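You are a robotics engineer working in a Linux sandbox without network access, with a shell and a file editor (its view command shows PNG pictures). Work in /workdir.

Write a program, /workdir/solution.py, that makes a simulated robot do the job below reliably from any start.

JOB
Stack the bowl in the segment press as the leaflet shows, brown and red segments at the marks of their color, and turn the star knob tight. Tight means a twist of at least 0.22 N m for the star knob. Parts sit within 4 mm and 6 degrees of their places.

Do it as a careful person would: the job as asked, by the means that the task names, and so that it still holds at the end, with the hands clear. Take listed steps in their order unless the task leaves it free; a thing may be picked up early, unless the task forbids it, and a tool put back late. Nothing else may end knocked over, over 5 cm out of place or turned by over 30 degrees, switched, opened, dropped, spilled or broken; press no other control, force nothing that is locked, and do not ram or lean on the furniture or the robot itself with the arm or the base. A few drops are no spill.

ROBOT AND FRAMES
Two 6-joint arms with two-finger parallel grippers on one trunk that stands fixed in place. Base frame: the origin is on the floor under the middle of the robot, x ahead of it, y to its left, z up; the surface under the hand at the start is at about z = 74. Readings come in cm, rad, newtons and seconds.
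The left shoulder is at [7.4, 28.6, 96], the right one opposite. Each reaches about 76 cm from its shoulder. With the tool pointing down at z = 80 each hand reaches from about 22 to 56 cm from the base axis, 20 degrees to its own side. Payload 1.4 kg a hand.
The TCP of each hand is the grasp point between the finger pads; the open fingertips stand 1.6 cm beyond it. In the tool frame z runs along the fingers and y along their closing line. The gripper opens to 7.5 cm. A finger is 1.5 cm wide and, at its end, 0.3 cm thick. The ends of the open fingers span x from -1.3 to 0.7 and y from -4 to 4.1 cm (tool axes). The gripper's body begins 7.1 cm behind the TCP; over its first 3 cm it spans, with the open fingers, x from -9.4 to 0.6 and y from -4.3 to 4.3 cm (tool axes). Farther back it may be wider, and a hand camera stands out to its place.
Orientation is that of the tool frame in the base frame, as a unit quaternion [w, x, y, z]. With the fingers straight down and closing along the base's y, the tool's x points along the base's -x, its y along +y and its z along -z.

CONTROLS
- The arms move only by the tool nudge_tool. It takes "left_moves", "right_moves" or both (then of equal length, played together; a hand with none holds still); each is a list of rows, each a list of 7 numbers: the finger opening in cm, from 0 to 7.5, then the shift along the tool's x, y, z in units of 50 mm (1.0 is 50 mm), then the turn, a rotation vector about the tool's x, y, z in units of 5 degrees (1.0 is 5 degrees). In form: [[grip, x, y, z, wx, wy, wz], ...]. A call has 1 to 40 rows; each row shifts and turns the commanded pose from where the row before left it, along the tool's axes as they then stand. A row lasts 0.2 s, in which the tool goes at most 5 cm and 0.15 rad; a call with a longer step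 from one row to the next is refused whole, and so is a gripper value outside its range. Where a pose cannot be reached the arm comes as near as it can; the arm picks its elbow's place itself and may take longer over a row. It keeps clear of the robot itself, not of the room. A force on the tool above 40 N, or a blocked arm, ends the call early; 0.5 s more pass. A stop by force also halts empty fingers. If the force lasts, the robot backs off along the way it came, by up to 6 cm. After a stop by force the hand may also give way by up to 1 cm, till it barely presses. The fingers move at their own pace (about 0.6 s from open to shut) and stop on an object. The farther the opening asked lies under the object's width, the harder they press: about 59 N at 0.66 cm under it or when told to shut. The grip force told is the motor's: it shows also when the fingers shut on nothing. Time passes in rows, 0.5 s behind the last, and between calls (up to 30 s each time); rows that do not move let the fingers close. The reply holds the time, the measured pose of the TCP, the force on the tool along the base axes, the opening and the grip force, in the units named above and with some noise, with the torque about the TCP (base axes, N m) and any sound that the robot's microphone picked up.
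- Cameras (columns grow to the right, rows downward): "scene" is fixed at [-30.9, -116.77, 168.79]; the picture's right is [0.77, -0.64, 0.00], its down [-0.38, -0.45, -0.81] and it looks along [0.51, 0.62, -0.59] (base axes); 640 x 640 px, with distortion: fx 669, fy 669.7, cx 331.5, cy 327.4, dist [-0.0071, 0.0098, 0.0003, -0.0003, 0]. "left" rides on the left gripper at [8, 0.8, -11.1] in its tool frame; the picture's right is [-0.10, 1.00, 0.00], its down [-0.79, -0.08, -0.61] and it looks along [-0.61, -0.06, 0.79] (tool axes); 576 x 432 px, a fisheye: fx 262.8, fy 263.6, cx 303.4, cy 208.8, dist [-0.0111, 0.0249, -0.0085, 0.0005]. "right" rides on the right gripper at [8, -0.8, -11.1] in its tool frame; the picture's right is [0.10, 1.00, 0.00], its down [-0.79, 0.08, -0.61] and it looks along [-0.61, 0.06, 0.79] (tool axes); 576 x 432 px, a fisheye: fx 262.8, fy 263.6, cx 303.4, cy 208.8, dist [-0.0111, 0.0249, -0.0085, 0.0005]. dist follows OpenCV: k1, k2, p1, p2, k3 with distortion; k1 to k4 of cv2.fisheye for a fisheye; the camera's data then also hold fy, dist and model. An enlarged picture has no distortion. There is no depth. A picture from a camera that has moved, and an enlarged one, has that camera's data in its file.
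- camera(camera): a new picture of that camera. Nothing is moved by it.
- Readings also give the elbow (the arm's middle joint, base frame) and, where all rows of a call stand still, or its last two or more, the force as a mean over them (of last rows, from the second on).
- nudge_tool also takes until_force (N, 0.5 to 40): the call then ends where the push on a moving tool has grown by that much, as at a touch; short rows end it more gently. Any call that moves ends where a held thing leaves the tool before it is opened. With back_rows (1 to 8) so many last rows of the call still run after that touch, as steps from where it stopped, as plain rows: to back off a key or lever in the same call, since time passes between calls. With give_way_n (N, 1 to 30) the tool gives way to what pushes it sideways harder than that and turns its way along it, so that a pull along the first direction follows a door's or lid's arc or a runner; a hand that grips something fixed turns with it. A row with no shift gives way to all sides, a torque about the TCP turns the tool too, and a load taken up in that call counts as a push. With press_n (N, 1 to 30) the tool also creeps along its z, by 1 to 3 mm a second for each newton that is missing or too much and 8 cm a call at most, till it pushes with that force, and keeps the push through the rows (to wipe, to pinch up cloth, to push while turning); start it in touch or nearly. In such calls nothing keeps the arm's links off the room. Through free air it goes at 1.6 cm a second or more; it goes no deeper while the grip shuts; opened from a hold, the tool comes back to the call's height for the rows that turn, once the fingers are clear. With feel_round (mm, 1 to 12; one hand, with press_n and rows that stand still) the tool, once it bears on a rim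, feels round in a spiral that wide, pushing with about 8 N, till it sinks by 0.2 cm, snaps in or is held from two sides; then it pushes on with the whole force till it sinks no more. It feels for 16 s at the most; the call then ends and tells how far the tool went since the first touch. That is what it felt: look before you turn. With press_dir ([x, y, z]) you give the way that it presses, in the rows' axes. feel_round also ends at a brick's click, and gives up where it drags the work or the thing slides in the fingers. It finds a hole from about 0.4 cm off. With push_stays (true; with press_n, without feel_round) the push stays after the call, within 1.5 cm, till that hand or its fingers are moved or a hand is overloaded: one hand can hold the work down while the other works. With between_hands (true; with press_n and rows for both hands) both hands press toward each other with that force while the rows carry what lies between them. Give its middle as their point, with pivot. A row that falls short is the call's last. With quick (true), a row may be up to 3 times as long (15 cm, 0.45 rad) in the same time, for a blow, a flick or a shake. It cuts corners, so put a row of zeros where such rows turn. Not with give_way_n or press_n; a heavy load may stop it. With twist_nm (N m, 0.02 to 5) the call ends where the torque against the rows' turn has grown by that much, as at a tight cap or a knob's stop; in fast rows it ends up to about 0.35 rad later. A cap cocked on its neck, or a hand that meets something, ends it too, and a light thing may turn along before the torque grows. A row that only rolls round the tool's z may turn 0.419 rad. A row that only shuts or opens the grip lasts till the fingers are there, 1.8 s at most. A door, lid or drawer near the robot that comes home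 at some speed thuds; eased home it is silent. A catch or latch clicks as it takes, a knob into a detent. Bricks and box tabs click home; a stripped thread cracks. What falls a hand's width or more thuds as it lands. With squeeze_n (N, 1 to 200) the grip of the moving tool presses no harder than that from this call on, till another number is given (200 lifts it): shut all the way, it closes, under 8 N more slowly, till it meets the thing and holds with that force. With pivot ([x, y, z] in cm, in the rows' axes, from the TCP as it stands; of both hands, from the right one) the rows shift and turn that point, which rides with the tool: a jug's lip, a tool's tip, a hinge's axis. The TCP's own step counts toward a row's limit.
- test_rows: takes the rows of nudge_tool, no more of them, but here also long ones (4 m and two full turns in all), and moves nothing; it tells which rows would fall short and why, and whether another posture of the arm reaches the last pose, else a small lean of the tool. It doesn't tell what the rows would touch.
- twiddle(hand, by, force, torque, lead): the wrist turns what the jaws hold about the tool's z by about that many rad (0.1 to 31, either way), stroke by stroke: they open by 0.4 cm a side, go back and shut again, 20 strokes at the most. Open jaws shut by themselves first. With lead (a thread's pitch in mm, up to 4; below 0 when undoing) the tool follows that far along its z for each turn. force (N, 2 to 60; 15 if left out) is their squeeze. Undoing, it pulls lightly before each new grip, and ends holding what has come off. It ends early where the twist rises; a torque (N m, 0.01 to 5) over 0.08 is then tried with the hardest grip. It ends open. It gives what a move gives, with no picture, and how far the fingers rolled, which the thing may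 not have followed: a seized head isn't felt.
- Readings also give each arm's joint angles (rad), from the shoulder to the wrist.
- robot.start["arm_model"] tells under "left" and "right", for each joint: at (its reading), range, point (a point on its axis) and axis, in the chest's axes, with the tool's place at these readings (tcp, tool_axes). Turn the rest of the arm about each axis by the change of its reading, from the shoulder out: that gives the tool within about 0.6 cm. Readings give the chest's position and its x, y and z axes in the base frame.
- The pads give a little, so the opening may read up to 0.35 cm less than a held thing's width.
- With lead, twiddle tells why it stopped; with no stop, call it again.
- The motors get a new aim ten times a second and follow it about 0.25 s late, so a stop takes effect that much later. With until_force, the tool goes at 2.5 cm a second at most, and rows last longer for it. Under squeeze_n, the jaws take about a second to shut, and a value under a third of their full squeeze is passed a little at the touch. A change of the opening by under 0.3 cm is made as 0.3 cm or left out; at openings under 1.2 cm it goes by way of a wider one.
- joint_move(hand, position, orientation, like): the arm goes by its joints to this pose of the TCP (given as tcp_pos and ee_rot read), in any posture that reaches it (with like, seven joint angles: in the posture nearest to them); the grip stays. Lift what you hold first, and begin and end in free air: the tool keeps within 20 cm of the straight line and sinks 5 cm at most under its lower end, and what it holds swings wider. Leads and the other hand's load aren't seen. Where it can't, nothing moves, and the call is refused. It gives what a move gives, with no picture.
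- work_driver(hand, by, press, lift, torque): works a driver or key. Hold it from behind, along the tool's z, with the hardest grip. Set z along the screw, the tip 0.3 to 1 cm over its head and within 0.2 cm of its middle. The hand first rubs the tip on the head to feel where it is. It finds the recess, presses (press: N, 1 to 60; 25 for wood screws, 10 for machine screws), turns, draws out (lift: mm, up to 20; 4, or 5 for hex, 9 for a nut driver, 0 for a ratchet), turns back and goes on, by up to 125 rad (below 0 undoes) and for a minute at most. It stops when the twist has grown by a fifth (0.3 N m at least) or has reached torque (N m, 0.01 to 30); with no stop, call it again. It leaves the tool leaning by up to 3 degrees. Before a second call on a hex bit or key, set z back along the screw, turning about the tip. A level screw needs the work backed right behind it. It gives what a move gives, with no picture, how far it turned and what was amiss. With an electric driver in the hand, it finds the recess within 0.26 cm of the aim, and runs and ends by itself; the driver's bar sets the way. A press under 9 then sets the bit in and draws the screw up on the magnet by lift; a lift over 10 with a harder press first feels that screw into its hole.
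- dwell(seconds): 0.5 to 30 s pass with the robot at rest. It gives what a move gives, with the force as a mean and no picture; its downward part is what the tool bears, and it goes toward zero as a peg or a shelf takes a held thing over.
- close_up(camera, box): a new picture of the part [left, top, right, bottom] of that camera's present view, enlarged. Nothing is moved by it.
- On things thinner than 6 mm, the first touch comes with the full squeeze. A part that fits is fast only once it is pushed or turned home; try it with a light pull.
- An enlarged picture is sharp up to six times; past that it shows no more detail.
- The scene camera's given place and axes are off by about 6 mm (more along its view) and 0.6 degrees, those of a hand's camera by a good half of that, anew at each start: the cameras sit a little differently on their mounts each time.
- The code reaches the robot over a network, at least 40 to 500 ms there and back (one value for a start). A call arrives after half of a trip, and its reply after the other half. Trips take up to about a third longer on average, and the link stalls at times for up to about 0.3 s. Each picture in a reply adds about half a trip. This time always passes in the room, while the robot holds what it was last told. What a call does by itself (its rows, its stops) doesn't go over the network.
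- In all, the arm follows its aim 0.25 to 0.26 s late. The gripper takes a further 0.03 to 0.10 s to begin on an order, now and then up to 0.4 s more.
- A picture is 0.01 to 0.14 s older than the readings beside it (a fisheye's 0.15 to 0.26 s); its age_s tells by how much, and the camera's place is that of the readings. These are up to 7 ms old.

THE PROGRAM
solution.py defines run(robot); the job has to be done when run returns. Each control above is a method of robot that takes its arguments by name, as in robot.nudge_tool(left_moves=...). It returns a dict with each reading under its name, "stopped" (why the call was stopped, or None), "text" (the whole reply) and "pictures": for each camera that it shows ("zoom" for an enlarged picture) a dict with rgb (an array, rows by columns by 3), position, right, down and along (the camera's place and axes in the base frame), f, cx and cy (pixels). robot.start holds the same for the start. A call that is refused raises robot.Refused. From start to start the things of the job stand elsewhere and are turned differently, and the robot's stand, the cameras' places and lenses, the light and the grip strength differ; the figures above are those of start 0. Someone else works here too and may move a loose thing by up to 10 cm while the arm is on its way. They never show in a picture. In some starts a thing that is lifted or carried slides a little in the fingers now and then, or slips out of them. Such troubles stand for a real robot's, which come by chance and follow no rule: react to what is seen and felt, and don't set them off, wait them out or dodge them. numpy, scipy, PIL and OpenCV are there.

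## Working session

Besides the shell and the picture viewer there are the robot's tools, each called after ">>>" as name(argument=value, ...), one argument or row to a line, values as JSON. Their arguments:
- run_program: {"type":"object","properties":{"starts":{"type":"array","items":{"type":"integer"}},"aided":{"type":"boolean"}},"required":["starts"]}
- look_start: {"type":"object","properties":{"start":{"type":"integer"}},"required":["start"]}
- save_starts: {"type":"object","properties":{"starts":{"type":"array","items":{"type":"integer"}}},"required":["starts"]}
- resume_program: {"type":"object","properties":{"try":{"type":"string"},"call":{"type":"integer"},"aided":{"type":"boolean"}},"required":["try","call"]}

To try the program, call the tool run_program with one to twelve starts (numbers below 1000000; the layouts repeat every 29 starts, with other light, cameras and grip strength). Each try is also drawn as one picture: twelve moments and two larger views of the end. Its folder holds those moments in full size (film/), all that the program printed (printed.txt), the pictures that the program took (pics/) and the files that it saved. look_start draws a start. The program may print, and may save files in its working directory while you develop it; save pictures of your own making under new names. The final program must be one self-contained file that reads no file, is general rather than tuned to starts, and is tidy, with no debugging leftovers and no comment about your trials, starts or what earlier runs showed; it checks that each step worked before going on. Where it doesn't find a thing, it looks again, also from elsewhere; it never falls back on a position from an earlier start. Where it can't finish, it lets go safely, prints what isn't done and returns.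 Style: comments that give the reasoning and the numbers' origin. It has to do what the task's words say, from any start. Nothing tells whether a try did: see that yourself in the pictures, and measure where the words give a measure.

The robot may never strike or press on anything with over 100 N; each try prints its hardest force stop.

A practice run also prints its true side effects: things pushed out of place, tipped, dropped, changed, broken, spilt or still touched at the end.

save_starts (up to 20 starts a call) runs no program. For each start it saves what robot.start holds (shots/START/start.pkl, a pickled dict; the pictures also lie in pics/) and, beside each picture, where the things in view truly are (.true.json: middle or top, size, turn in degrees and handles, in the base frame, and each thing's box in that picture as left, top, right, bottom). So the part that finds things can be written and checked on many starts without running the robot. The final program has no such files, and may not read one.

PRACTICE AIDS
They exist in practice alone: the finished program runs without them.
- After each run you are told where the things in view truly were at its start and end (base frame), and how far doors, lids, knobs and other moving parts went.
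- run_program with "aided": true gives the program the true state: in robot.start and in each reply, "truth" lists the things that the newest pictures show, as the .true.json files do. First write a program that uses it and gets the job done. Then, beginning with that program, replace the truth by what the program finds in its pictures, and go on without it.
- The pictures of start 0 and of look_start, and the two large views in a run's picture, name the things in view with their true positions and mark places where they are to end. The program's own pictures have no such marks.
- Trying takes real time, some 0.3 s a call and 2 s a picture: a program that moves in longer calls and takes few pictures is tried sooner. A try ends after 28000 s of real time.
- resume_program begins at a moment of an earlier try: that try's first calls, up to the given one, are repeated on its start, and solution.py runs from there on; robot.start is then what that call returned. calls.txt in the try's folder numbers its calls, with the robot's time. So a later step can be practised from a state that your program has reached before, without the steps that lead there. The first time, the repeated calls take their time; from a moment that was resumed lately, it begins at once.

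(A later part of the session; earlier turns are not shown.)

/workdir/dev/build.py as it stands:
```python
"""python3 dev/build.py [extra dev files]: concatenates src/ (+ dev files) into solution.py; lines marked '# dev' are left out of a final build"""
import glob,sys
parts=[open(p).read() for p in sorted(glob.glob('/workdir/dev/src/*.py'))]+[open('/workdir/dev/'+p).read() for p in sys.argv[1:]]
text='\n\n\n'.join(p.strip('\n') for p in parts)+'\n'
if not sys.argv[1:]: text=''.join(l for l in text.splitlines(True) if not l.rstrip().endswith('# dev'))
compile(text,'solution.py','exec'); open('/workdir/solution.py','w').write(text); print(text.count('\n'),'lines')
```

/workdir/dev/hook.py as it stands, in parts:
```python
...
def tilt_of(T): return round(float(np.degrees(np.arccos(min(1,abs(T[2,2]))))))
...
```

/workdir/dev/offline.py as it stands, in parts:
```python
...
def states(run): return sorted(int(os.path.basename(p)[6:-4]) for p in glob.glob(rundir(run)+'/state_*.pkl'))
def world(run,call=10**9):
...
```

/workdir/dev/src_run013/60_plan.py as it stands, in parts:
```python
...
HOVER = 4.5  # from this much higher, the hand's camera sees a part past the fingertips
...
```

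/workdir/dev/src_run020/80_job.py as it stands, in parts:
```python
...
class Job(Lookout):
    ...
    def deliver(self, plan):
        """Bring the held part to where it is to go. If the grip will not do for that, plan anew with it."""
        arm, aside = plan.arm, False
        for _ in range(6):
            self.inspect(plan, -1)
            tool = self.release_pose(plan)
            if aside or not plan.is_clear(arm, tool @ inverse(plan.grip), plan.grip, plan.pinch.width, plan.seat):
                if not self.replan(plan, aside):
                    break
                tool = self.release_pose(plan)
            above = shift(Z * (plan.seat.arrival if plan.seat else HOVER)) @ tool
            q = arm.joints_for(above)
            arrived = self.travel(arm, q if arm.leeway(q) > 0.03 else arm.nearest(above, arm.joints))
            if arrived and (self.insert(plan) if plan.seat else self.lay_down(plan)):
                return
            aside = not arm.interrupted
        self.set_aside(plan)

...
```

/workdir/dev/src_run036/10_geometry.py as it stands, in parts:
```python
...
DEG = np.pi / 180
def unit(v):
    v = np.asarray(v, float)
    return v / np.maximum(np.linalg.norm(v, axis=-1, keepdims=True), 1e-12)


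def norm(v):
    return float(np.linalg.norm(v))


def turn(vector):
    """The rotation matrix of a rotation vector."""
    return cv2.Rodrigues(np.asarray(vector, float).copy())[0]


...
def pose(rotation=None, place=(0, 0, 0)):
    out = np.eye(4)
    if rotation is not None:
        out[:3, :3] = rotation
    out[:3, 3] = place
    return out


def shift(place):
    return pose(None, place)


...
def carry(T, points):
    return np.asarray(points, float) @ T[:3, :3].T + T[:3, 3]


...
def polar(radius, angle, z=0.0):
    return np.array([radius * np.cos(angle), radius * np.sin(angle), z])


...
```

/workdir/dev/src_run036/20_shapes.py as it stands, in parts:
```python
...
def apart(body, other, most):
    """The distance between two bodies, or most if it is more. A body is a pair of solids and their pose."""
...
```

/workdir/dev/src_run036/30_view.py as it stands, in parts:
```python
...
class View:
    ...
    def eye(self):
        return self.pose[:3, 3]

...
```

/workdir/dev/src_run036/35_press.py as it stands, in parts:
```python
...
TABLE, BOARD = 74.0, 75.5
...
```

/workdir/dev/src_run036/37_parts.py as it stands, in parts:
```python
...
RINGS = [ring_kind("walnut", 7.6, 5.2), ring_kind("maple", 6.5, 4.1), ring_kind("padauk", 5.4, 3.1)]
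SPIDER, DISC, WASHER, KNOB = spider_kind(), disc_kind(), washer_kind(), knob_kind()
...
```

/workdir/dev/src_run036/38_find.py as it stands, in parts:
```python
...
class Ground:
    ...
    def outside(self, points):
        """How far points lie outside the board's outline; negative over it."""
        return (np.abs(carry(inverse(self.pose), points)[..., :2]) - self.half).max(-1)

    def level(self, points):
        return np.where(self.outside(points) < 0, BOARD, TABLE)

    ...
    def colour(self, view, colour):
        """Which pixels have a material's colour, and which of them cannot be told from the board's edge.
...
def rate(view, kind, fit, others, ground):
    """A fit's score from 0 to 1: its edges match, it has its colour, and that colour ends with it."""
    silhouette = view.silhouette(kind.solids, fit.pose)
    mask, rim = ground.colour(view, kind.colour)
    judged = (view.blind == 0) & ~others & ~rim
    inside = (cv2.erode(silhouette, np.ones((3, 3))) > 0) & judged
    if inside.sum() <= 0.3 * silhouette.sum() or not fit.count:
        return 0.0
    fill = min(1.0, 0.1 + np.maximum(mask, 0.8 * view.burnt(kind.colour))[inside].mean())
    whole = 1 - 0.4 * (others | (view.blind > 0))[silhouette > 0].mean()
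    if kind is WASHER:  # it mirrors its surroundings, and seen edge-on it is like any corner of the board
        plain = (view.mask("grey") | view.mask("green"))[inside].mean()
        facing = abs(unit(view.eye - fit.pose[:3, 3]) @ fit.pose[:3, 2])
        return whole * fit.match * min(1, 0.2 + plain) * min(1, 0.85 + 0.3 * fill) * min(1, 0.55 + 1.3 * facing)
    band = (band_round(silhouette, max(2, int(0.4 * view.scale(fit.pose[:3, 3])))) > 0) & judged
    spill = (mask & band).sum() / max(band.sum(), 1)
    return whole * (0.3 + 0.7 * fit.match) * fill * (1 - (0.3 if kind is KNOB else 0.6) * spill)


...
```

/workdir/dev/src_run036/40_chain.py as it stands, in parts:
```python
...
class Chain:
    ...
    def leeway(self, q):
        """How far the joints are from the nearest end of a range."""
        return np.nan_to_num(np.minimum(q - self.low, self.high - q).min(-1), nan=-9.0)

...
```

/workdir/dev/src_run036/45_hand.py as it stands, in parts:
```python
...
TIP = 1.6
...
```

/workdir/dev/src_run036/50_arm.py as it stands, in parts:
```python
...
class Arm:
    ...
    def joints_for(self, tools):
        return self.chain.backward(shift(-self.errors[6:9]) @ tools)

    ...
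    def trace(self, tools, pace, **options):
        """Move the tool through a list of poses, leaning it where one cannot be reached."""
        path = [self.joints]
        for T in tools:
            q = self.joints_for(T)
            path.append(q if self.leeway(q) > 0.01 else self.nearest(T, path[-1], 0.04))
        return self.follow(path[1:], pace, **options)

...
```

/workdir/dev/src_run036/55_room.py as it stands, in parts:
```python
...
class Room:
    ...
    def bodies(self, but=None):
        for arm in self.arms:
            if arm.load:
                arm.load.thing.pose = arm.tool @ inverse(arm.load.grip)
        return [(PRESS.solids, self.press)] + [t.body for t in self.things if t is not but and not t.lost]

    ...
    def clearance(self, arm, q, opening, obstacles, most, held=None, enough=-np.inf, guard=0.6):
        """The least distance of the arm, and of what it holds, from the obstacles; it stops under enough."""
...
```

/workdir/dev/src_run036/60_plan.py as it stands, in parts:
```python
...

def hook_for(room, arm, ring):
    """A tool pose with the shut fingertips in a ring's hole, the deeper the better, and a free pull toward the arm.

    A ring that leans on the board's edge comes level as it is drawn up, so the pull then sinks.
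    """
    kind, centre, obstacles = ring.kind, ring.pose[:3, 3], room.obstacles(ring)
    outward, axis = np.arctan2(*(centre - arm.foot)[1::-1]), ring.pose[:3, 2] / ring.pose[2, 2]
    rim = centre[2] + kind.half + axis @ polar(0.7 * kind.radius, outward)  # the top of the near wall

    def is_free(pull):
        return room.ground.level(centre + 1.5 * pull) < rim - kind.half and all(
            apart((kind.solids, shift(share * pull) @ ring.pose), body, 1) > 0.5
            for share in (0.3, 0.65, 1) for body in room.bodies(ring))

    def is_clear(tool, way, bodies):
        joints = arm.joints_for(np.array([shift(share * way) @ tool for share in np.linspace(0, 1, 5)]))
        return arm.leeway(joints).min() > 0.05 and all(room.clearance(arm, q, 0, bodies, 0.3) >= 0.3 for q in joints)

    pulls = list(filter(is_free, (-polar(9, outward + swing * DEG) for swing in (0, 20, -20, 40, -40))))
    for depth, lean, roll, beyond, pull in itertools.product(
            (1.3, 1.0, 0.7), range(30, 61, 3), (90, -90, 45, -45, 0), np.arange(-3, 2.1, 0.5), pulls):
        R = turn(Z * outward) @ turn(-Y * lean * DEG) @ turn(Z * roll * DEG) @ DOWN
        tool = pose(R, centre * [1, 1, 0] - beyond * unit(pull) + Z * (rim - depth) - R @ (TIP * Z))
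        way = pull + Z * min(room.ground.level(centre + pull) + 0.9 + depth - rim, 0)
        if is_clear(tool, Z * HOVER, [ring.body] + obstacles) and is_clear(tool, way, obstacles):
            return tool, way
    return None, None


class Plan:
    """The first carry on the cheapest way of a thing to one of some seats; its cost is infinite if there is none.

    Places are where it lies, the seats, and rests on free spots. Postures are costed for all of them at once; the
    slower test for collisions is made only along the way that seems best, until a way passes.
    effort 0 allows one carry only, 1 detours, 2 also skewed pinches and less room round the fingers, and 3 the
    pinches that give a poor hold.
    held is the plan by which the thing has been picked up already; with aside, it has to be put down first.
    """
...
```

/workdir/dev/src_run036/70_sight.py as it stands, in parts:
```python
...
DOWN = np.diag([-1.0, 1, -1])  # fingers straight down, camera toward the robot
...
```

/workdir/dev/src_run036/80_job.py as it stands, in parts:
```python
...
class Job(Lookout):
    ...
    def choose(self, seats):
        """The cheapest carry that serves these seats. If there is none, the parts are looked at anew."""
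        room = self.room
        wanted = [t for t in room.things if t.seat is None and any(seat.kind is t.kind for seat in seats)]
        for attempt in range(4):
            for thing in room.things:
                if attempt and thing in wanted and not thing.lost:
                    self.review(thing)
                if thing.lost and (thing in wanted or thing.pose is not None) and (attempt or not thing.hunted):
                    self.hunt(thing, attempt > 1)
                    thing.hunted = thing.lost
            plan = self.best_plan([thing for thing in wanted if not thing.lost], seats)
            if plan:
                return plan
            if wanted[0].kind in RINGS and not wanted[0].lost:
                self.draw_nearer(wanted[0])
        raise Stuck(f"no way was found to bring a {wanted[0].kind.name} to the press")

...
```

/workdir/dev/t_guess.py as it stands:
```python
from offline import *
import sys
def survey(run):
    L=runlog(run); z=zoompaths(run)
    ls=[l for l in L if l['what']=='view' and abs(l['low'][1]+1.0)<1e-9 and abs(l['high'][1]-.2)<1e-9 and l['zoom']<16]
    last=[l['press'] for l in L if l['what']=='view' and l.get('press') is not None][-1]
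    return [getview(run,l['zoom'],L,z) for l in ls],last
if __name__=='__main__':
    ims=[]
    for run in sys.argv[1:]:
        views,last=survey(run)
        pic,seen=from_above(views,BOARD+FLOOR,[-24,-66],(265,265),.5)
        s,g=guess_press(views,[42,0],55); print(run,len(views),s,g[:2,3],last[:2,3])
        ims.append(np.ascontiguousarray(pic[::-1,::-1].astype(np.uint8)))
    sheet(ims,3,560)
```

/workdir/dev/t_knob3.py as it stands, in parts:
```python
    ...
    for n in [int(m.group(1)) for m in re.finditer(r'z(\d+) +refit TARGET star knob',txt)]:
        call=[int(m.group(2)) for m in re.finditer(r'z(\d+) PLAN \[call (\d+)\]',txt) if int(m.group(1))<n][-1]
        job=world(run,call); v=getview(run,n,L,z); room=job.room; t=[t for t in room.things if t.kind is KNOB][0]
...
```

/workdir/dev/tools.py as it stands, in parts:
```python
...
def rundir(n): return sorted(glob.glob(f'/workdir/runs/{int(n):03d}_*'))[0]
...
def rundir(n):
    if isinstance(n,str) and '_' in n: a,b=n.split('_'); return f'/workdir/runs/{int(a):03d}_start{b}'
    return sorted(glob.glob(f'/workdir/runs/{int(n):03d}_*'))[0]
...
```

```bash
cd /workdir/dev; python3 - <<'E'
import re
p='src/38_find.py'; s=open(p).read()
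old='''    mask, rim = ground.colour(view, kind.colour)
    judged = (view.blind == 0) & ~others & ~rim
'''
new='''    mask, rim = ground.colour(view, kind.colour)
    facing = abs(unit(view.eye - fit.pose[:3, 3]) @ fit.pose[:3, 2])
    # Seen along its bore, the washer is unlike anything on the board's edge.
    judged = (view.blind == 0) & ~others & ~(rim & (kind is not WASHER or facing < 0.85))
'''
assert old in s; s=s.replace(old,new)
old='''        facing = abs(unit(view.eye - fit.pose[:3, 3]) @ fit.pose[:3, 2])
        return whole'''
assert old in s; s=s.replace(old,'        return whole')
open(p,'w').write(s)
p='src/60_plan.py'; s=open(p).read()
old=s[s.index('def hook_for'):s.index('class Plan:')]
new='''def hook_for(room, arm, ring):
    """A tool pose with the shut fingertips in a ring's hole, the deeper the better, and a free pull toward the arm.

    Where the hole is too far off to be entered with play, the fingers bear on the near wall and drag it by friction.
    A ring that leans on the board's edge comes level as it is drawn up, so the pull then sinks.
    """
    kind, centre, obstacles = ring.kind, ring.pose[:3, 3], room.obstacles(ring)
    outward, axis = np.arctan2(*(centre - arm.foot)[1::-1]), ring.pose[:3, 2] / ring.pose[2, 2]
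    rim = centre[2] + kind.half + axis @ polar(0.7 * kind.radius, outward)  # the top of the near wall

    def is_free(pull):
        return room.ground.level(centre + 1.5 * pull) < rim - kind.half and all(
            apart((kind.solids, shift(share * pull) @ ring.pose), body, 1) > 0.5
            for share in (0.3, 0.65, 1) for body in room.bodies(ring))

    def is_clear(tool, way, bodies, need):
        joints = arm.joints_for(np.array([shift(share * way) @ tool for share in np.linspace(0, 1, 5)]))
        return arm.leeway(joints).min() > 0.05 and all(room.clearance(arm, q, 0, bodies, need) >= need for q in joints)

    pulls = list(filter(is_free, (-polar(9, outward + swing * DEG) for swing in (0, 20, -20, 40, -40))))
    for (depth, play), lean, roll, beyond, pull in itertools.product(
            ((1.3, 0.3), (1.0, 0.3), (0.7, 0.3), (0.7, -0.15), (0.7, -2)), range(30, 61, 3), (90, -90, 45, -45, 0),
            np.arange(-4, 2.1, 0.5), pulls):
        R = turn(Z * outward) @ turn(-Y * lean * DEG) @ turn(Z * roll * DEG) @ DOWN
        tool = pose(R, centre * [1, 1, 0] - beyond * unit(pull) + Z * (rim - depth) - R @ (TIP * Z))
        way = pull + Z * min(room.ground.level(centre + pull) + 0.9 + depth - rim, 0)
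        if is_clear(tool, Z * HOVER, [ring.body], play) and is_clear(tool, Z * HOVER, obstacles, 0.3) and \\
                is_clear(tool, way, obstacles, 0.3):
            return tool, way
    return None, None


'''
s=s.replace(old,new); open(p,'w').write(s)
E
python3 build.py hook.py; python3 t_wash.py | cut -c1-200; cat > t_hook2.py <<'E'
from offline import *
import time
job=world('36_315'); room=job.room; arm=job.arms[1]
ring=[t for t in room.things if t.kind is RINGS[2]][0]
for p in ([66.4,-68.3],[67.5,-69.5],[69,-70],[70,-71],[72,-70],[70,-60],[73,-55],[75,-50],[77,-45],[60,-72],[62,-76]):
    ring.pose=pose(np.eye(3),p+[75.3]); ring.lost=False; t=time.process_time()
    tool,way=hook_for(room,arm,ring)
    print(p,round(norm(np.array(p)-arm.foot[:2]),1), None if tool is None else ((carry(tool,Z*TIP)-ring.pose[:3,3]).round(1),tilt_of(tool),tool[:3,0].round(1),way.round(1)),round(time.process_time()-t,1))
E
python3 t_hook2.py; cat t_map.py
```

```text
2753 lines
[ 16.761 -53.925  75.732] [-0.701  0.023  0.713]
267 [(0.8, 194, np.float64(0.8), np.float64(1.0), 46, 3), (0.95, 178, np.float64(0.95), np.float64(1.0), 51, 7)] refit 0.95 3 facing 0.98
270 [(0.94, 190, np.float64(0.94), np.float64(1.0), 46, 1), (0.94, 174, np.float64(0.94), np.float64(1.0), 49, 4)] refit 0.94 2 facing 0.99
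271 [(0.77, 202, np.float64(0.77), np.float64(1.0), 44, 0), (0.79, 202, np.float64(0.79), np.float64(1.0), 44, 1)] refit 0.79 26 facing 0.91
272 [(0.61, 205, np.float64(0.61), np.float64(1.0), 44, 0), (0.62, 205, np.float64(0.62), np.float64(1.0), 44, 1)] refit 0.76 0 facing 0.44
273 [(0.95, 182, np.float64(0.95), np.float64(1.0), 45, 0), (0.95, 174, np.float64(0.95), np.float64(1.0), 45, 2)] refit 0.95 2 facing 0.99
274 [(0.71, 202, np.float64(0.71), np.float64(1.0), 44, 1), (0.72, 206, np.float64(0.72), np.float64(1.0), 43, 1)] refit 0.71 1 facing 0.87
275 [(0.68, 206, np.float64(0.68), np.float64(1.0), 45, 0), (0.67, 206, np.float64(0.67), np.float64(1.0), 45, 0)] refit 0.68 0 facing 0.4
276 [(0.94, 190, np.float64(0.94), np.float64(1.0), 46, 1), (0.94, 182, np.float64(0.94), np.float64(1.0), 49, 4)] refit 0.93 2 facing 0.98
279 [(0.63, 206, np.float64(0.63), np.float64(1.0), 44, 0), (0.63, 206, np.float64(0.63), np.float64(1.0), 44, 0)] refit 0.63 0 facing 0.74
[66.4, -68.3] 71.5 (array([-3.9,  0.9,  0.3]), 39, array([-0.5, -0.8, -0. ]), array([-8.8,  1.9, -0.6])) 2.7
[67.5, -69.5] 73.1 (array([-3.9,  0.9,  0.2]), 45, array([-0.5, -0.8, -0. ]), array([-8.8,  2. , -0.6])) 3.9
[69, -70] 74.6 (array([-3.9,  0.9,  0.2]), 51, array([-0.5, -0.8, -0. ]), array([-8.8,  1.9, -0.6])) 3.9
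[70, -71] 76.0 (array([-3.4,  2.2,  0.2]), 54, array([ 0.5,  0.8, -0. ]), array([-7.6,  4.9, -0.6])) 4.8
[72, -70] 77.2 None 6.6
[70, -60] 70.7 None 5.4
[73, -55] 71.5 (array([-2. ,  3.5,  0.2]), 42, array([ 0.3,  0.9, -0. ]), array([-4.4,  7.8, -0.6])) 1.3
[75, -50] 71.8 (array([-2.2,  3.3,  0.2]), 42, array([ 0.3,  1. , -0. ]), array([-5. ,  7.5, -0.6])) 1.3
[77, -45] 72.6 (array([-2.5,  3.1,  0.2]), 45, array([ 0.2,  1. , -0. ]), array([-5.5,  7.1, -0.6])) 3.9
[60, -72] 68.4 (array([ 1.5,  0.1, -0.3]), 45, array([ 0.6,  0.8, -0. ]), array([-9. , -0.3, -0. ])) 0.6
[62, -76] 72.5 (array([-3.1,  2.5,  0.2]), 42, array([-0.6, -0.8, -0. ]), array([-7. ,  5.7, -0.6])) 6.6
import sys; sys.path.insert(0,'/workdir/dev')
from t_guess import *
import time
for run in sys.argv[1:]:
    job=world(run,states(run)[0]); views,_=survey(run); room=job.room; t0=time.time()
    for v in views:
        v.arm=arm=job.arms[v.log['side']=='right']; v.pose=arm.camera_at(v.log['read'],v.log['aim']); v.grey=arm.grey
    old=room.things; room.things=[]; room.ground=Ground(views,room.press[:3,3]); room.ground.trim(views); out=[]
    for kind,count in STOCK.items():
        fits=discover(views,kind,room.bodies(),room.ground)
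        room.things+=[Thing(kind,f.pose) for f in fits[:count]]
        for i,f in enumerate(fits):
            d=min([norm((f.pose-t.pose)[:3,3]) for t in old if t.kind is kind and not t.lost],default=99)
            if d>.5 or i>=count or f.score<.62: out.append(f'{kind.name}#{i} {f.pose[:3,3].round(1)} t{tilt_of(f.pose)} z{f.pose[2,2]:.1f} s{f.score:.2f} d{d:.1f}')
        if len(fits)<count: out.append('MISSING '+kind.name)
    print(run,out,round(time.time()-t0),flush=True)
```

```bash
cd /workdir/dev; sed -i 's/for swing in (0, 20, -20, 40, -40))))/for swing in (0, 20, -20, 40, -40, 60, -60))))/' src/60_plan.py; python3 build.py hook.py; python3 t_hook2.py; python3 resume.py 36_315 595; python3 build.py res_data.py hook.py
```

```text
2753 lines
[66.4, -68.3] 71.5 (array([0.9, 0.5, 0.2]), 54, array([ 0.5,  0.8, -0. ]), array([-8. , -4.2, -0.6])) 4.9
[67.5, -69.5] 73.1 (array([-3.9,  0.9,  0.2]), 45, array([-0.5, -0.8, -0. ]), array([-8.8,  2. , -0.6])) 6.6
[69, -70] 74.6 (array([-3.9,  0.9,  0.2]), 51, array([-0.5, -0.8, -0. ]), array([-8.8,  1.9, -0.6])) 6.6
[70, -71] 76.0 (array([-3.4,  2.2,  0.2]), 54, array([ 0.5,  0.8, -0. ]), array([-7.6,  4.9, -0.6])) 7.0
[72, -70] 77.2 None 9.3
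[70, -60] 70.7 (array([-0. ,  0.5,  0.2]), 48, array([ 0.4,  0.9, -0. ]), array([-0.8,  9. , -0.6])) 3.2
[73, -55] 71.5 (array([-2. ,  3.5,  0.2]), 42, array([ 0.3,  0.9, -0. ]), array([-4.4,  7.8, -0.6])) 3.8
[75, -50] 71.8 (array([-2.2,  3.3,  0.2]), 42, array([ 0.3,  1. , -0. ]), array([-5. ,  7.5, -0.6])) 3.9
[77, -45] 72.6 (array([-2.5,  3.1,  0.2]), 45, array([ 0.2,  1. , -0. ]), array([-5.5,  7.1, -0.6])) 6.3
[60, -72] 68.4 (array([ 0.9,  0.4, -0.3]), 42, array([ 0.6,  0.8, -0. ]), array([-8.3, -3.4, -0. ])) 0.6
[62, -76] 72.5 (array([-3.1,  2.5,  0.2]), 42, array([-0.6, -0.8, -0. ]), array([-7. ,  5.7, -0.6])) 8.6
036_start315 595 62188
2757 lines
```

>>> resume_program(
  try="036_start315",
  call=595,
  aided=true,
)

```text
start 315: the program ran to its end; ended at 1447 s after 234 calls; force stops 0; side effects: none; picture: runs/037_start315/film.png
truly, at the start (base frame, cm): segment press middle [30.2, -19.5, 83.3], turned 173.0 degrees; maple segment middle [25.6, -6.2, 76.6], turned -170.0 degrees; walnut segment middle [26.5, 8.6, 76.6], turned -88.0 degrees; maple segment middle [24.1, 1.4, 76.6], turned 140.0 degrees; padauk segment middle [20.5, 18.5, 75.5], turned -124.0 degrees; maple segment middle [32.7, -5.0, 76.6], turned -89.0 degrees; walnut segment middle [32.7, 8.6, 76.6], turned -93.0 degrees; maple segment middle [32.7, 1.8, 76.6], turned -86.0 degrees; padauk segment middle [35.8, 21.5, 76.6], turned 41.0 degrees; maple segment middle [39.9, -4.9, 76.6], turned -2.0 degrees; walnut segment middle [38.9, 8.6, 76.6], turned -87.0 degrees; maple segment middle [37.1, 2.0, 76.6], turned -100.0 degrees; padauk segment middle [40.5, 14.3, 76.6], turned 162.0 degrees; centering spider middle [53.8, 0.6, 79.0], turned 36.0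 degrees; large walnut ring middle [32.3, -40.0, 76.4], turned -90.0 degrees; middle maple ring middle [40.0, -55.5, 76.4], turned -90.0 degrees
truly, at the end (base frame, cm): segment press middle [30.2, -19.5, 83.3], turned 173.0 degrees; maple segment middle [24.9, -15.6, 79.1], turned 53.0 degrees; walnut segment middle [32.7, -25.6, 79.1], turned -157.0 degrees; maple segment middle [35.4, -23.5, 79.1], turned -127.0 degrees; padauk segment middle [26.2, -24.8, 79.1], turned -36.0 degrees; maple segment middle [24.1, -22.1, 79.1], turned 113.0 degrees; walnut segment middle [34.1, -14.3, 79.1], turned -37.0 degrees; maple segment middle [31.0, -12.9, 79.1], turned -7.0 degrees; padauk segment middle [27.5, -13.4, 79.1], turned 23.0 degrees; maple segment middle [36.2, -16.9, 79.1], turned -68.0 degrees; walnut segment middle [23.6, -18.7, 79.1], turned 83.0 degrees; maple segment middle [29.3, -26.1, 79.1], turned 173.0 degrees; padauk segment middle [36.7, -20.3, 79.1], turned -97.0 degrees; centering spider middle [29.0, -19.4, 82.2], turned 173.0 degrees; large walnut ring middle [30.2, -19.6, 81.1], turned 22.0 degrees; middle maple ring middle [30.1, -19.5, 83.0], turned -97.0 degrees
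```

```bash
cd /workdir/dev; cat ../runs/037_start315/trace.txt | cut -c1-170 | head -90; cat ../runs/037_start315/printed.txt
```

```text
 924.8 z0    refit TARGET padauk ring [ 63.4 -60.   75.9] 0.1 [ 11.2 -20.4   4.8   0.1  -0.1   0.5]
 924.8 z0 HOOK [ 61.7 -66.8  76.8] [ 0.6 -0.4 -0.7] [-8.8  1.9 -0.7]
 941.3 z0 REVIEW padauk ring
 950.8 z1    refit TARGET padauk ring [ 58.7 -66.5  74.8] 0.32 [ 54.7 -16.   -6.5  -8.6 -11.8  13.9]
 967.1 z2    refit TARGET padauk ring [ 65.4 -68.4  75.2] 0.84 [ 1.8  1.5  0.5  0.2 -0.1  0.1]
 967.1 z2    level right 2.13 1.97
 967.1 z2 HOOK [ 65.5 -67.4  76.5] [ 0.7 -0.4 -0.6] [-8.9 -1.1 -0.6]
 981.8 z2 REVIEW padauk ring
 991.7 z3    refit TARGET padauk ring [ 57.6 -69.2  74.8] 0.91 [-3.9 -1.3  6.2  0.1  0.1 -0.8]
 991.7 z3    level right 3.3 3.2
 991.7 z3 PLAN [call 595] padauk ring [ 57.2 -69.3  75.4] t1 lean 40 pinch 3 right -> seat 0 effort 0 lean 40 cost 21 cpu 35 wall 784
 998.0 z4    refit TARGET padauk ring [ 57.2 -69.3  75.4] 0.76 [ 1.1 -1.6 -1.5 -0.   0.2  0.1]
1006.4 z5    held 0.72 310 [ 0.6 -0.1 -1.3  1.8 -0.1  1.5] open 2.46
1006.4 z5 REPLAN False
1006.4 z5   -> right -> seat 0 effort 2 lean 40
1020.2 z7    held 0.85 348 [ 0.6 -0.8  2.6 -0.1 -5.  -0.3] open 2.37
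1024.0 z8 gate [ 5.   1.2 -8.4 -0.2 -0.3  0.4]
1025.3 z9 gate [ 3.5  0.2 -4.5 -0.3 -0.6  0.1]
1026.7 z10 gate [ 1.8  0.5 -1.7 -0.1 -0.6  0.1]
1028.0 z11 gate [ 1.1  0.6 -0.5  0.3 -0.5 -0.4]
1029.6 z11   step [ 1.8  1.4 -7.8  0.3 -0.3 -0.5] [-1.4  1.6  4.1]
1031.4 z11   step [ 0.6  0.3 -3.   0.3 -0.6 -0.2] [-1.   0.6  3. ]
1032.5 z11   step [ 0.9  0.3  0.6 -0.3 -0.3 -0.2] [-0.9  1.9  3.5]
1032.5 z12 down [ 0.6  0.   1.1 -0.4 -0.2 -0.2]
1032.5 z13 seat [ 0.6  0.1  0.4 -0.4 -0.2 -0.2] [-0.9  1.9  3.5]
1036.4 z14 LEFT padauk ring [ 1.4  0.1  1.4 -0.4  0.2 -0. ] 0.89 360
1036.4 z14 PLAN [call 642] base disc [ 50.7 -35.4  76.8] t0 lean 5 pinch 0 right -> seat 0 effort 0 lean 5 cost 10 cpu 44 wall 847
1041.8 z15    refit TARGET base disc [ 50.7 -35.4  76.8] 0.9 [ 4.1  1.6  1.9 -0.4 -0.6  0. ]
1051.9 z16    held 0.86 317 [-0.7 -0.  -0.1  0.3 -0.3 -0. ] open 4.68
1057.7 z19 gate [ 2.2  2.1 -8.3  0.2 -0.4 -0. ]
1059.1 z20 gate [ 0.6  0.3 -8.  -0.4 -0.2  0. ]
1060.4 z21 gate [ 0.7  0.3 -2.5 -0.4 -0.1  0. ]
1061.8 z22 gate [ 0.7  0.2 -0.2 -0.4  0.   0. ]
1063.1 z23 gate [ 0.5  0.6  0.9 -0.4 -0.3  0. ]
1064.5 z24 gate [ 0.2  0.5  0.9 -0.5 -0.2  0. ]
1066.1 z25 gate [-1.3 -0.4 -1.  -0.6  0.3  0. ]
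1068.5 z25   step [ -0.9  -0.7 -11.1  -0.4  -0.6  -0.3] [-5.6 -0.1 -1.3]
1070.5 z25   step [ 0.5 -0.2 -6.  -0.7 -0.1  0.2] [6.9 3.5 1.2]
1072.2 z25   step [ 0.3  0.3 -1.5 -0.9  0.1  0.2] [5.3 3.1 0.9]
1074.2 z25   step [-0.   0.6  1.9 -0.8 -0.3  0.2] [-0.8  1.5  2.5]
1074.2 z26 down [ 0.2  0.5  2.2 -0.9 -0.1  0. ]
1075.8 z26   sink [  0.3   0.5 -29.2  -0.3  -0.3   0.4] [-0.1 -1.6  2.5] 49.5
1077.2 z26   sink [  0.1   0.1 -13.8  -0.2  -0.    0.1] [ 0.5 -0.4  2.9] 49.2
1078.5 z26   sink [ 0.4  0.2 -3.6  0.1 -0.4  0.3] [ 0.9 -0.9  2.3] 17.0
1079.9 z26   sink [ 0.4  0.4 -1.  -0.1 -0.2  0.1] [-0.1 -0.1  4.6] 17.1
1079.9 z27 seat [-0.1  0.7 -0.4 -0.  -0.3 -0. ] [-0.1 -0.1  4.6]
1083.5 z28 LEFT base disc [ 0.2  0.5 -0.3  0.2  0.3  0. ] 0.8 280
1083.5 z28 PLAN [call 683] washer [ 25.6 -52.8  76.4] t0 lean 0 pinch 0 right -> seat 0 effort 0 lean 0 cost 10 cpu 46 wall 921
1088.9 z29    refit TARGET washer [ 25.6 -52.8  76.4] 0.81 [ 3.7 -1.8 -0.  -0.6  0.3 -0. ]
1097.4 z30    held 0.68 164 [-0.8  0.1  1.7  0.9 -2.4  0. ] open 3.21
1104.1 z33 gate [  1.5   0.2 -12.4   0.   -0.   -0. ]
1105.4 z34 gate [ 0.7  0.4 -6.6  0.  -0.1 -0. ]
1106.8 z35 gate [ 0.2  0.4 -2.3 -0.  -0.   0. ]
1108.1 z35   step [  0.2   0.7 -10.3  -0.   -0.    0. ] [-0.6  1.5  3.1]
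1109.3 z35   step [ 0.3  0.5 -5.4 -0.1  0.  -0.1] [-0.5  1.4  2.9]
1110.5 z35   step [ 0.4  0.5 -0.2 -0.1  0.  -0.1] [0.  1.4 3.5]
1110.5 z36 down [ 0.3  0.6 -0.2 -0.1  0.1  0. ]
1112.0 z36   sink [-0.   0.7 -4.4 -0.   0.2  0.4] [ 0.9 -1.4  3.3] 50.3
1113.4 z36   sink [-0.3  0.4  1.1 -0.1  0.1  0.4] [ 0.2 -1.3  3.4] 49.9
1113.4 z37 seat [ 0.1  0.6  1.3 -0.   0.   0. ] [ 0.2 -1.3  3.4]
1116.8 z38 LEFT washer [ 0.5 -0.7 -0.1  0.2  0.2 -0. ] 0.91 134
1116.8 z38 PLAN [call 711] star knob [ 26.7 -64.8  75.6] t6 lean 10 pinch 0 right -> seat 0 effort 0 lean 5 cost 10 cpu 48 wall 963
1122.8 z39    refit TARGET star knob [ 26.7 -64.8  75.6] 0.76 [-0.9  4.   1.3 -2.6  1.1  1.2]
1133.6 z40    held 0.63 345 [-5.  -0.  -0.9 -1.9  6.7  1. ] open 4.26
1150.9 z43 gate [ 1.9  1.9 -9.6  0.1 -0.3  0.3]
1152.2 z44 gate [ 1.6  0.1 -7.9 -0.3 -0.2  0.1]
1153.6 z45 gate [ 3.5  2.1 -0.1 -0.1 -0.8 -0.1]
1155.0 z46 gate [ 0.1  0.3  0.1 -0.6 -0.2  0. ]
1156.5 z46   step [-0.8 -0.2 -1.3 -0.6 -0.1 -0.2] [-0.7  1.1  3.2]
1158.3 z46   step [-0.9  0.4 -0.3 -0.5 -0.2 -0.1] [-1.8  0.2  4.1]
1158.3 z47   stall [-1.1  0.4  0.  -0.5 -0.3  0. ]
1158.3 z48 down [-1.1  0.3  0.  -0.5 -0.3  0. ]
1173.9 z49 thread [ 0.3 -0.   0.7  0.6  0.4 17.4]
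1204.3 z50 stroke [  0.7  -0.3 169.5] False False 4.27
1229.7 z51 stroke [  0.5  -0.2 168.8] False False 4.28
1249.2 z52 stroke [  0.8  -0.2 167.9] False False 4.28
1269.2 z53 stroke [  0.7  -0.2 167.1] False False 4.28
1296.6 z54 stroke [  0.7  -0.2 166.4] False False 4.27
1321.8 z55 stroke [  0.3  -0.2 165.6] False False 4.27
1345.8 z56 stroke [  0.6  -0.2 164.9] False False 4.26
1369.8 z57 stroke [  0.6  -0.2 164.1] False False 4.26
1391.6 z58 stroke [  0.4  -0.1 163.3] False False 4.26
1403.6 z59    !! nudge_tool stopped in row 31 (right hand): the torque grew by the amount asked
1417.1 z59 stroke [  0.3  -0.1 162.6] True False 4.26
1428.5 z60    !! nudge_tool stopped in row 17 (right hand): the torque grew by the amount asked
1435.1 z60 stroke [ -0.3  -0.1 161.9] False True 4.21
1438.0 z61 knob at [ -0.1  -0.1 161.8]
1446.9 z61 END cpu 54.78 wall 1745.77
```

View /workdir/runs/037_start315/film.png

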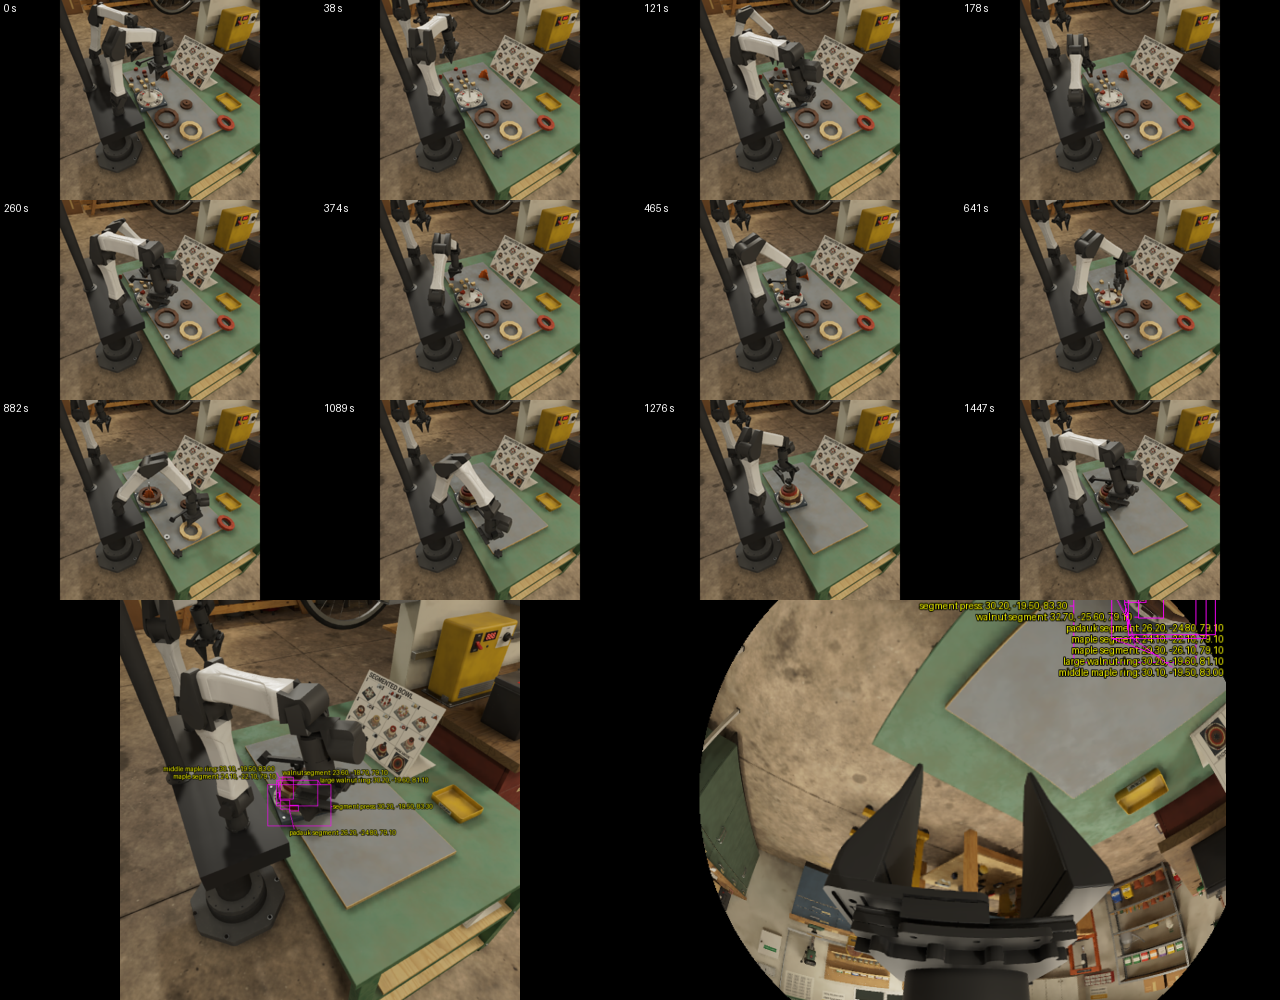

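```bash
cd /workdir/dev; python3 - <<'E'
p='src/60_plan.py'; s=open(p).read()
old=s[s.index('    def is_free(pull):'):s.index('    def is_clear(tool, way, bodies, need)')]
new='''    # A ring whose near wall lies lower than the board's top can only slide along the board.
    beside = min(ground.outside(centre), kind.radius) - 1 if rim - kind.half < BOARD + 0.3 else -np.inf

    def is_free(pull):
        return beside < ground.outside(centre + pull) < 10 and all(
            apart((kind.solids, shift(share * pull) @ ring.pose), body, 1) > 0.5
            for share in (0.3, 0.65, 1) for body in room.bodies(ring))

'''
s=s.replace("near wall\n\n"+old,"near wall\n"+new)
s=s.replace("    kind, centre, obstacles = ring.kind, ring.pose[:3, 3], room.obstacles(ring)\n    outward","    kind, centre, ground, obstacles = ring.kind, ring.pose[:3, 3], room.ground, room.obstacles(ring)\n    outward")
s=s.replace("min(room.ground.level(centre + pull) + 0.9","min(ground.level(centre + pull) + 0.9")
open(p,'w').write(s)
p='src/80_job.py'; s=open(p).read()
old='''        for attempt in range(4):
            for thing in room.things:'''
assert old in s; s=s.replace(old,old.replace('range(4)','range(6)'))
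open(p,'w').write(s)
E
python3 build.py hook.py; sed -n '/^def hook_for/,/^class Plan/p' src/60_plan.py; python3 t_hook2.py
cat > t_hook3.py <<'E'
from offline import *
import re,time
for run in ('29_112','29_116','29_122','29_124','29_126','36_290','36_296','36_298','36_300'):
    tr=open(rundir(run)+'/trace.txt').read(); first=tr.index('HOOK'); calls=[int(c) for c in re.findall(r'PLAN \[call (\d+)\]',tr[:first])]
    c=min(s for s in states(run) if s>calls[-1]); job=world(run,c); room=job.room
    ring=[t for t in room.things if t.kind is RINGS[2]][0]; arm=job.arms[1]; t=time.process_time()
    tool,way=hook_for(room,arm,ring)
    print(run,ring.pose[:3,3].round(1),tilt_of(ring.pose),round(float(room.ground.outside(ring.pose[:3,3])),1), None if tool is None else ((carry(tool,Z*TIP)-ring.pose[:3,3]).round(1),tilt_of(tool),way.round(1)),round(time.process_time()-t,1),'| was',tr[first:first+70].split('\n')[0])
E
python3 t_hook3.py
```

```text
2755 lines
def hook_for(room, arm, ring):
    """A tool pose with the shut fingertips in a ring's hole, the deeper the better, and a free pull toward the arm.

    Where the hole is too far off to be entered with play, the fingers bear on the near wall and drag it by friction.
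    A ring that leans on the board's edge comes level as it is drawn up, so the pull then sinks.
    """
    kind, centre, ground, obstacles = ring.kind, ring.pose[:3, 3], room.ground, room.obstacles(ring)
    outward, axis = np.arctan2(*(centre - arm.foot)[1::-1]), ring.pose[:3, 2] / ring.pose[2, 2]
    rim = centre[2] + kind.half + axis @ polar(0.7 * kind.radius, outward)  # the top of the near wall
    # A ring whose near wall lies lower than the board's top can only slide along the board.
    beside = min(ground.outside(centre), kind.radius) - 1 if rim - kind.half < BOARD + 0.3 else -np.inf

    def is_free(pull):
        return beside < ground.outside(centre + pull) < 10 and all(
            apart((kind.solids, shift(share * pull) @ ring.pose), body, 1) > 0.5
            for share in (0.3, 0.65, 1) for body in room.bodies(ring))

    def is_clear(tool, way, bodies, need):
        joints = arm.joints_for(np.array([shift(share * way) @ tool for share in np.linspace(0, 1, 5)]))
        return arm.leeway(joints).min() > 0.05 and all(room.clearance(arm, q, 0, bodies, need) >= need for q in joints)

    pulls = list(filter(is_free, (-polar(9, outward + swing * DEG) for swing in (0, 20, -20, 40, -40, 60, -60))))
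    for (depth, play), lean, roll, beyond, pull in itertools.product(
            ((1.3, 0.3), (1.0, 0.3), (0.7, 0.3), (0.7, -0.15), (0.7, -2)), range(30, 61, 3), (90, -90, 45, -45, 0),
            np.arange(-4, 2.1, 0.5), pulls):
        R = turn(Z * outward) @ turn(-Y * lean * DEG) @ turn(Z * roll * DEG) @ DOWN
        tool = pose(R, centre * [1, 1, 0] - beyond * unit(pull) + Z * (rim - depth) - R @ (TIP * Z))
        way = pull + Z * min(ground.level(centre + pull) + 0.9 + depth - rim, 0)
        if is_clear(tool, Z * HOVER, [ring.body], play) and is_clear(tool, Z * HOVER, obstacles, 0.3) and \
                is_clear(tool, way, obstacles, 0.3):
            return tool, way
    return None, None


class Plan:
[66.4, -68.3] 71.5 (array([-4. , -0.5,  0.2]), 42, array([-0.5, -0.8, -0. ]), array([-8.9, -1.2, -0.6])) 1.5
[67.5, -69.5] 73.1 (array([-3.9,  0.9,  0.2]), 45, array([-0.5, -0.8, -0. ]), array([-8.8,  2. , -0.6])) 2.7
[69, -70] 74.6 (array([-3.9,  0.9,  0.2]), 51, array([-0.5, -0.8, -0. ]), array([-8.8,  1.9, -0.6])) 2.5
[70, -71] 76.0 (array([-3.9,  0.9,  0.2]), 57, array([ 0.5,  0.8, -0. ]), array([-8.8,  2. , -0.6])) 2.6
[72, -70] 77.2 None 4.9
[70, -60] 70.7 (array([-0. ,  0.5,  0.2]), 48, array([ 0.4,  0.9, -0. ]), array([-0.8,  9. , -0.6])) 1.2
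[73, -55] 71.5 (array([-0.7,  3.9,  0.2]), 45, array([ 0.3,  0.9, -0. ]), array([-1.5,  8.9, -0.6])) 1.5
[75, -50] 71.8 (array([-2.2,  3.3,  0.2]), 42, array([ 0.3,  1. , -0. ]), array([-5. ,  7.5, -0.6])) 2.7
[77, -45] 72.6 (array([-2.5,  3.1,  0.2]), 45, array([ 0.2,  1. , -0. ]), array([-5.5,  7.1, -0.6])) 5.3
[60, -72] 68.4 (array([ 1.4, -0.5, -0.3]), 51, array([ 0.1,  0.8, -0.5]), array([-8.6,  2.8, -0. ])) 0.4
[62, -76] 72.5 (array([-3.1,  2.5,  0.2]), 42, array([-0.6, -0.8, -0. ]), array([-7. ,  5.7, -0.6])) 5.4
29_112 [ 62.5 -61.1  76. ] 14 -0.8 (array([-1. , -0.2,  0.7]), 33, array([-8.8, -1.7, -0.3])) 0.3 | was HOOK [ 62.1 -60.8  78.4] [ 0.5 -0.3 -0.8] [-7.9  4.3 -0.7]
29_116 [ 66.2 -64.   76.3] 12 -0.6 (array([0. , 0. , 0.4]), 42, array([-7.8,  4.4, -0.3])) 1.1 | was HOOK [ 65.5 -65.1  78.2] [ 0.6 -0.4 -0.7] [-3.1  8.5 -0.7]
29_122 [ 67.4 -56.8  76.3] 16 0.5 (array([-0.5,  0.2,  0.7]), 36, array([-8.2,  3.6, -0.6])) 0.5 | was HOOK [ 66.5 -56.6  78.6] [ 0.5 -0.2 -0.8] [-8.2  3.6 -0.9]
29_124 [ 70.9 -59.3  76.7] 0 -4.7 (array([0.5, 0.1, 0.3]), 51, array([-8.7, -2.4, -0.6])) 4.8 | was HOOK [ 71.1 -58.4  78.3] [ 0.7 -0.3 -0.6] [-8.7 -2.5 -0.9]
29_126 [ 68.2 -60.5  76.5] 13 -1.4 (array([ 0.7, -0.7,  0.6]), 51, array([-6.2,  6.5, -0.7])) 1.8 | was HOOK [ 65.3 -64.1  78.4] [ 0.6 -0.4 -0.7] [-8.9 -1.5 -2.5]
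36_290 [ 66.3 -63.7  76.3] 12 -0.5 (array([0. , 0. , 0.4]), 42, array([-7.9,  4.4, -0.3])) 1.2 | was HOOK [ 66.2 -64.1  78.1] [ 0.6 -0.3 -0.7] [-5.9  6.8 -0.5]
36_296 [ 67.  -56.7  76.4] 16 -0.4 (array([-0.5,  0.2,  0.7]), 36, array([-8.2,  3.6, -0.7])) 0.6 | was HOOK [ 66.2 -56.9  78.6] [ 0.5 -0.2 -0.8] [-8.2  3.7 -0.9]
36_298 [ 70.8 -59.6  76.6] 0 -4.5 (array([0.5, 0.1, 0.3]), 51, array([-8.7, -2.4, -0.5])) 5.1 | was HOOK [ 70.8 -58.8  78.2] [ 0.7 -0.3 -0.6] [-8.7 -2.4 -0.8]
36_300 [ 68.1 -61.4  76.4] 13 -0.3 (array([ 0.9, -0.5,  0.6]), 48, array([-8. ,  4.1, -0.6])) 1.6 | was HOOK [ 67.9 -61.6  78.3] [ 0.7 -0.3 -0.7] [-3.6  8.3 -0.9]
```

```bash
cd /workdir/dev; timeout 560 python3 t_map.py 36_148 36_290 36_296 36_298 36_300 36_302 36_304 36_306 36_308 36_309 36_311 36_315 30_147 30_149 30_152 29_110 2>&1 | cut -c1-260
```

```text
36_148 ['maple segment#5 [34.2 -2.  76.7] t1 z1.0 s0.59 d0.0'] 29
36_290 ['maple segment#6 [ 18.7 -18.3  75.2] t90 z0.0 s0.73 d18.1'] 29
36_296 [] 36
36_298 [] 36
36_300 [] 36
36_302 [] 45
36_304 ['maple segment#6 [36.7 -8.6 76.1] t0 z1.0 s0.77 d2.1', 'MISSING star knob'] 38
36_306 [] 52
36_308 ['maple segment#6 [23.2 30.5 75.2] t90 z0.0 s0.62 d25.5'] 36
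36_309 ['maple segment#6 [27.3 38.1 79.2] t31 z0.9 s0.64 d7.4'] 40
36_311 ['maple segment#5 [30.9 -5.3 77.2] t87 z-0.1 s0.58 d0.0'] 41
36_315 [] 43
30_147 ['padauk segment#3 [36.4 24.5 76.5] t45 z0.7 s0.60 d2.5'] 38
30_149 [] 41
```

```bash
cd /workdir/dev; python3 build.py; cp -r src src_run038; cd ..; awk 'length>120' solution.py; grep -n "say(\|notefit\|# dev\|pickle\|open(\|truth" solution.py; python3 -m pyflakes solution.py 2>&1 | head; python3 -c "import solution; print('ok')"; head -50 solution.py; md5sum solution.py
```

```text
2607 lines
python3.13: No module named pyflakes
ok
"""Stack the bowl in the segment press as the leaflet shows, and turn the star knob tight.

The order is: three red and three brown segments on their marks, six maple segments between them, the spider,
the walnut, maple and red rings, the base disc, the washer, and the star knob.

The arms' readings are several mm and degrees off, while a pocket leaves about 1 mm of play. So everything is
judged in the hands' own pictures, by fitting models of the press and the parts to their edges. Each view of the
press also calibrates the arm that took it. A part is looked at before it is gripped, in the fingers, over its
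seat, and after it is let go; one that has moved, slipped or sits askew is found and taken again.
"""
import collections
import contextlib
import copy
import functools
import itertools

import cv2
import numpy as np
from scipy.spatial import ConvexHull
from scipy.spatial.transform import Rotation

# ---------------------------------------------------------------------------------------------
# Rigid motions. Lengths are in cm, angles in rad, poses are 4 x 4 matrices.
# ---------------------------------------------------------------------------------------------
X, Y, Z = np.eye(3)
DEG = np.pi / 180


def unit(v):
    v = np.asarray(v, float)
    return v / np.maximum(np.linalg.norm(v, axis=-1, keepdims=True), 1e-12)


def norm(v):
    return float(np.linalg.norm(v))


def turn(vector):
    """The rotation matrix of a rotation vector."""
    return cv2.Rodrigues(np.asarray(vector, float).copy())[0]


def turn_vector(matrix):
    return Rotation.from_matrix(matrix).as_rotvec()


def turn_onto(a, b):
    """The least rotation that takes direction a to direction b."""
    axis = np.cross(a, b)
    return turn(unit(axis) * np.arctan2(norm(axis), np.dot(a, b)))
11f5f6862d2cc8d731a40660918fa508  solution.py
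```

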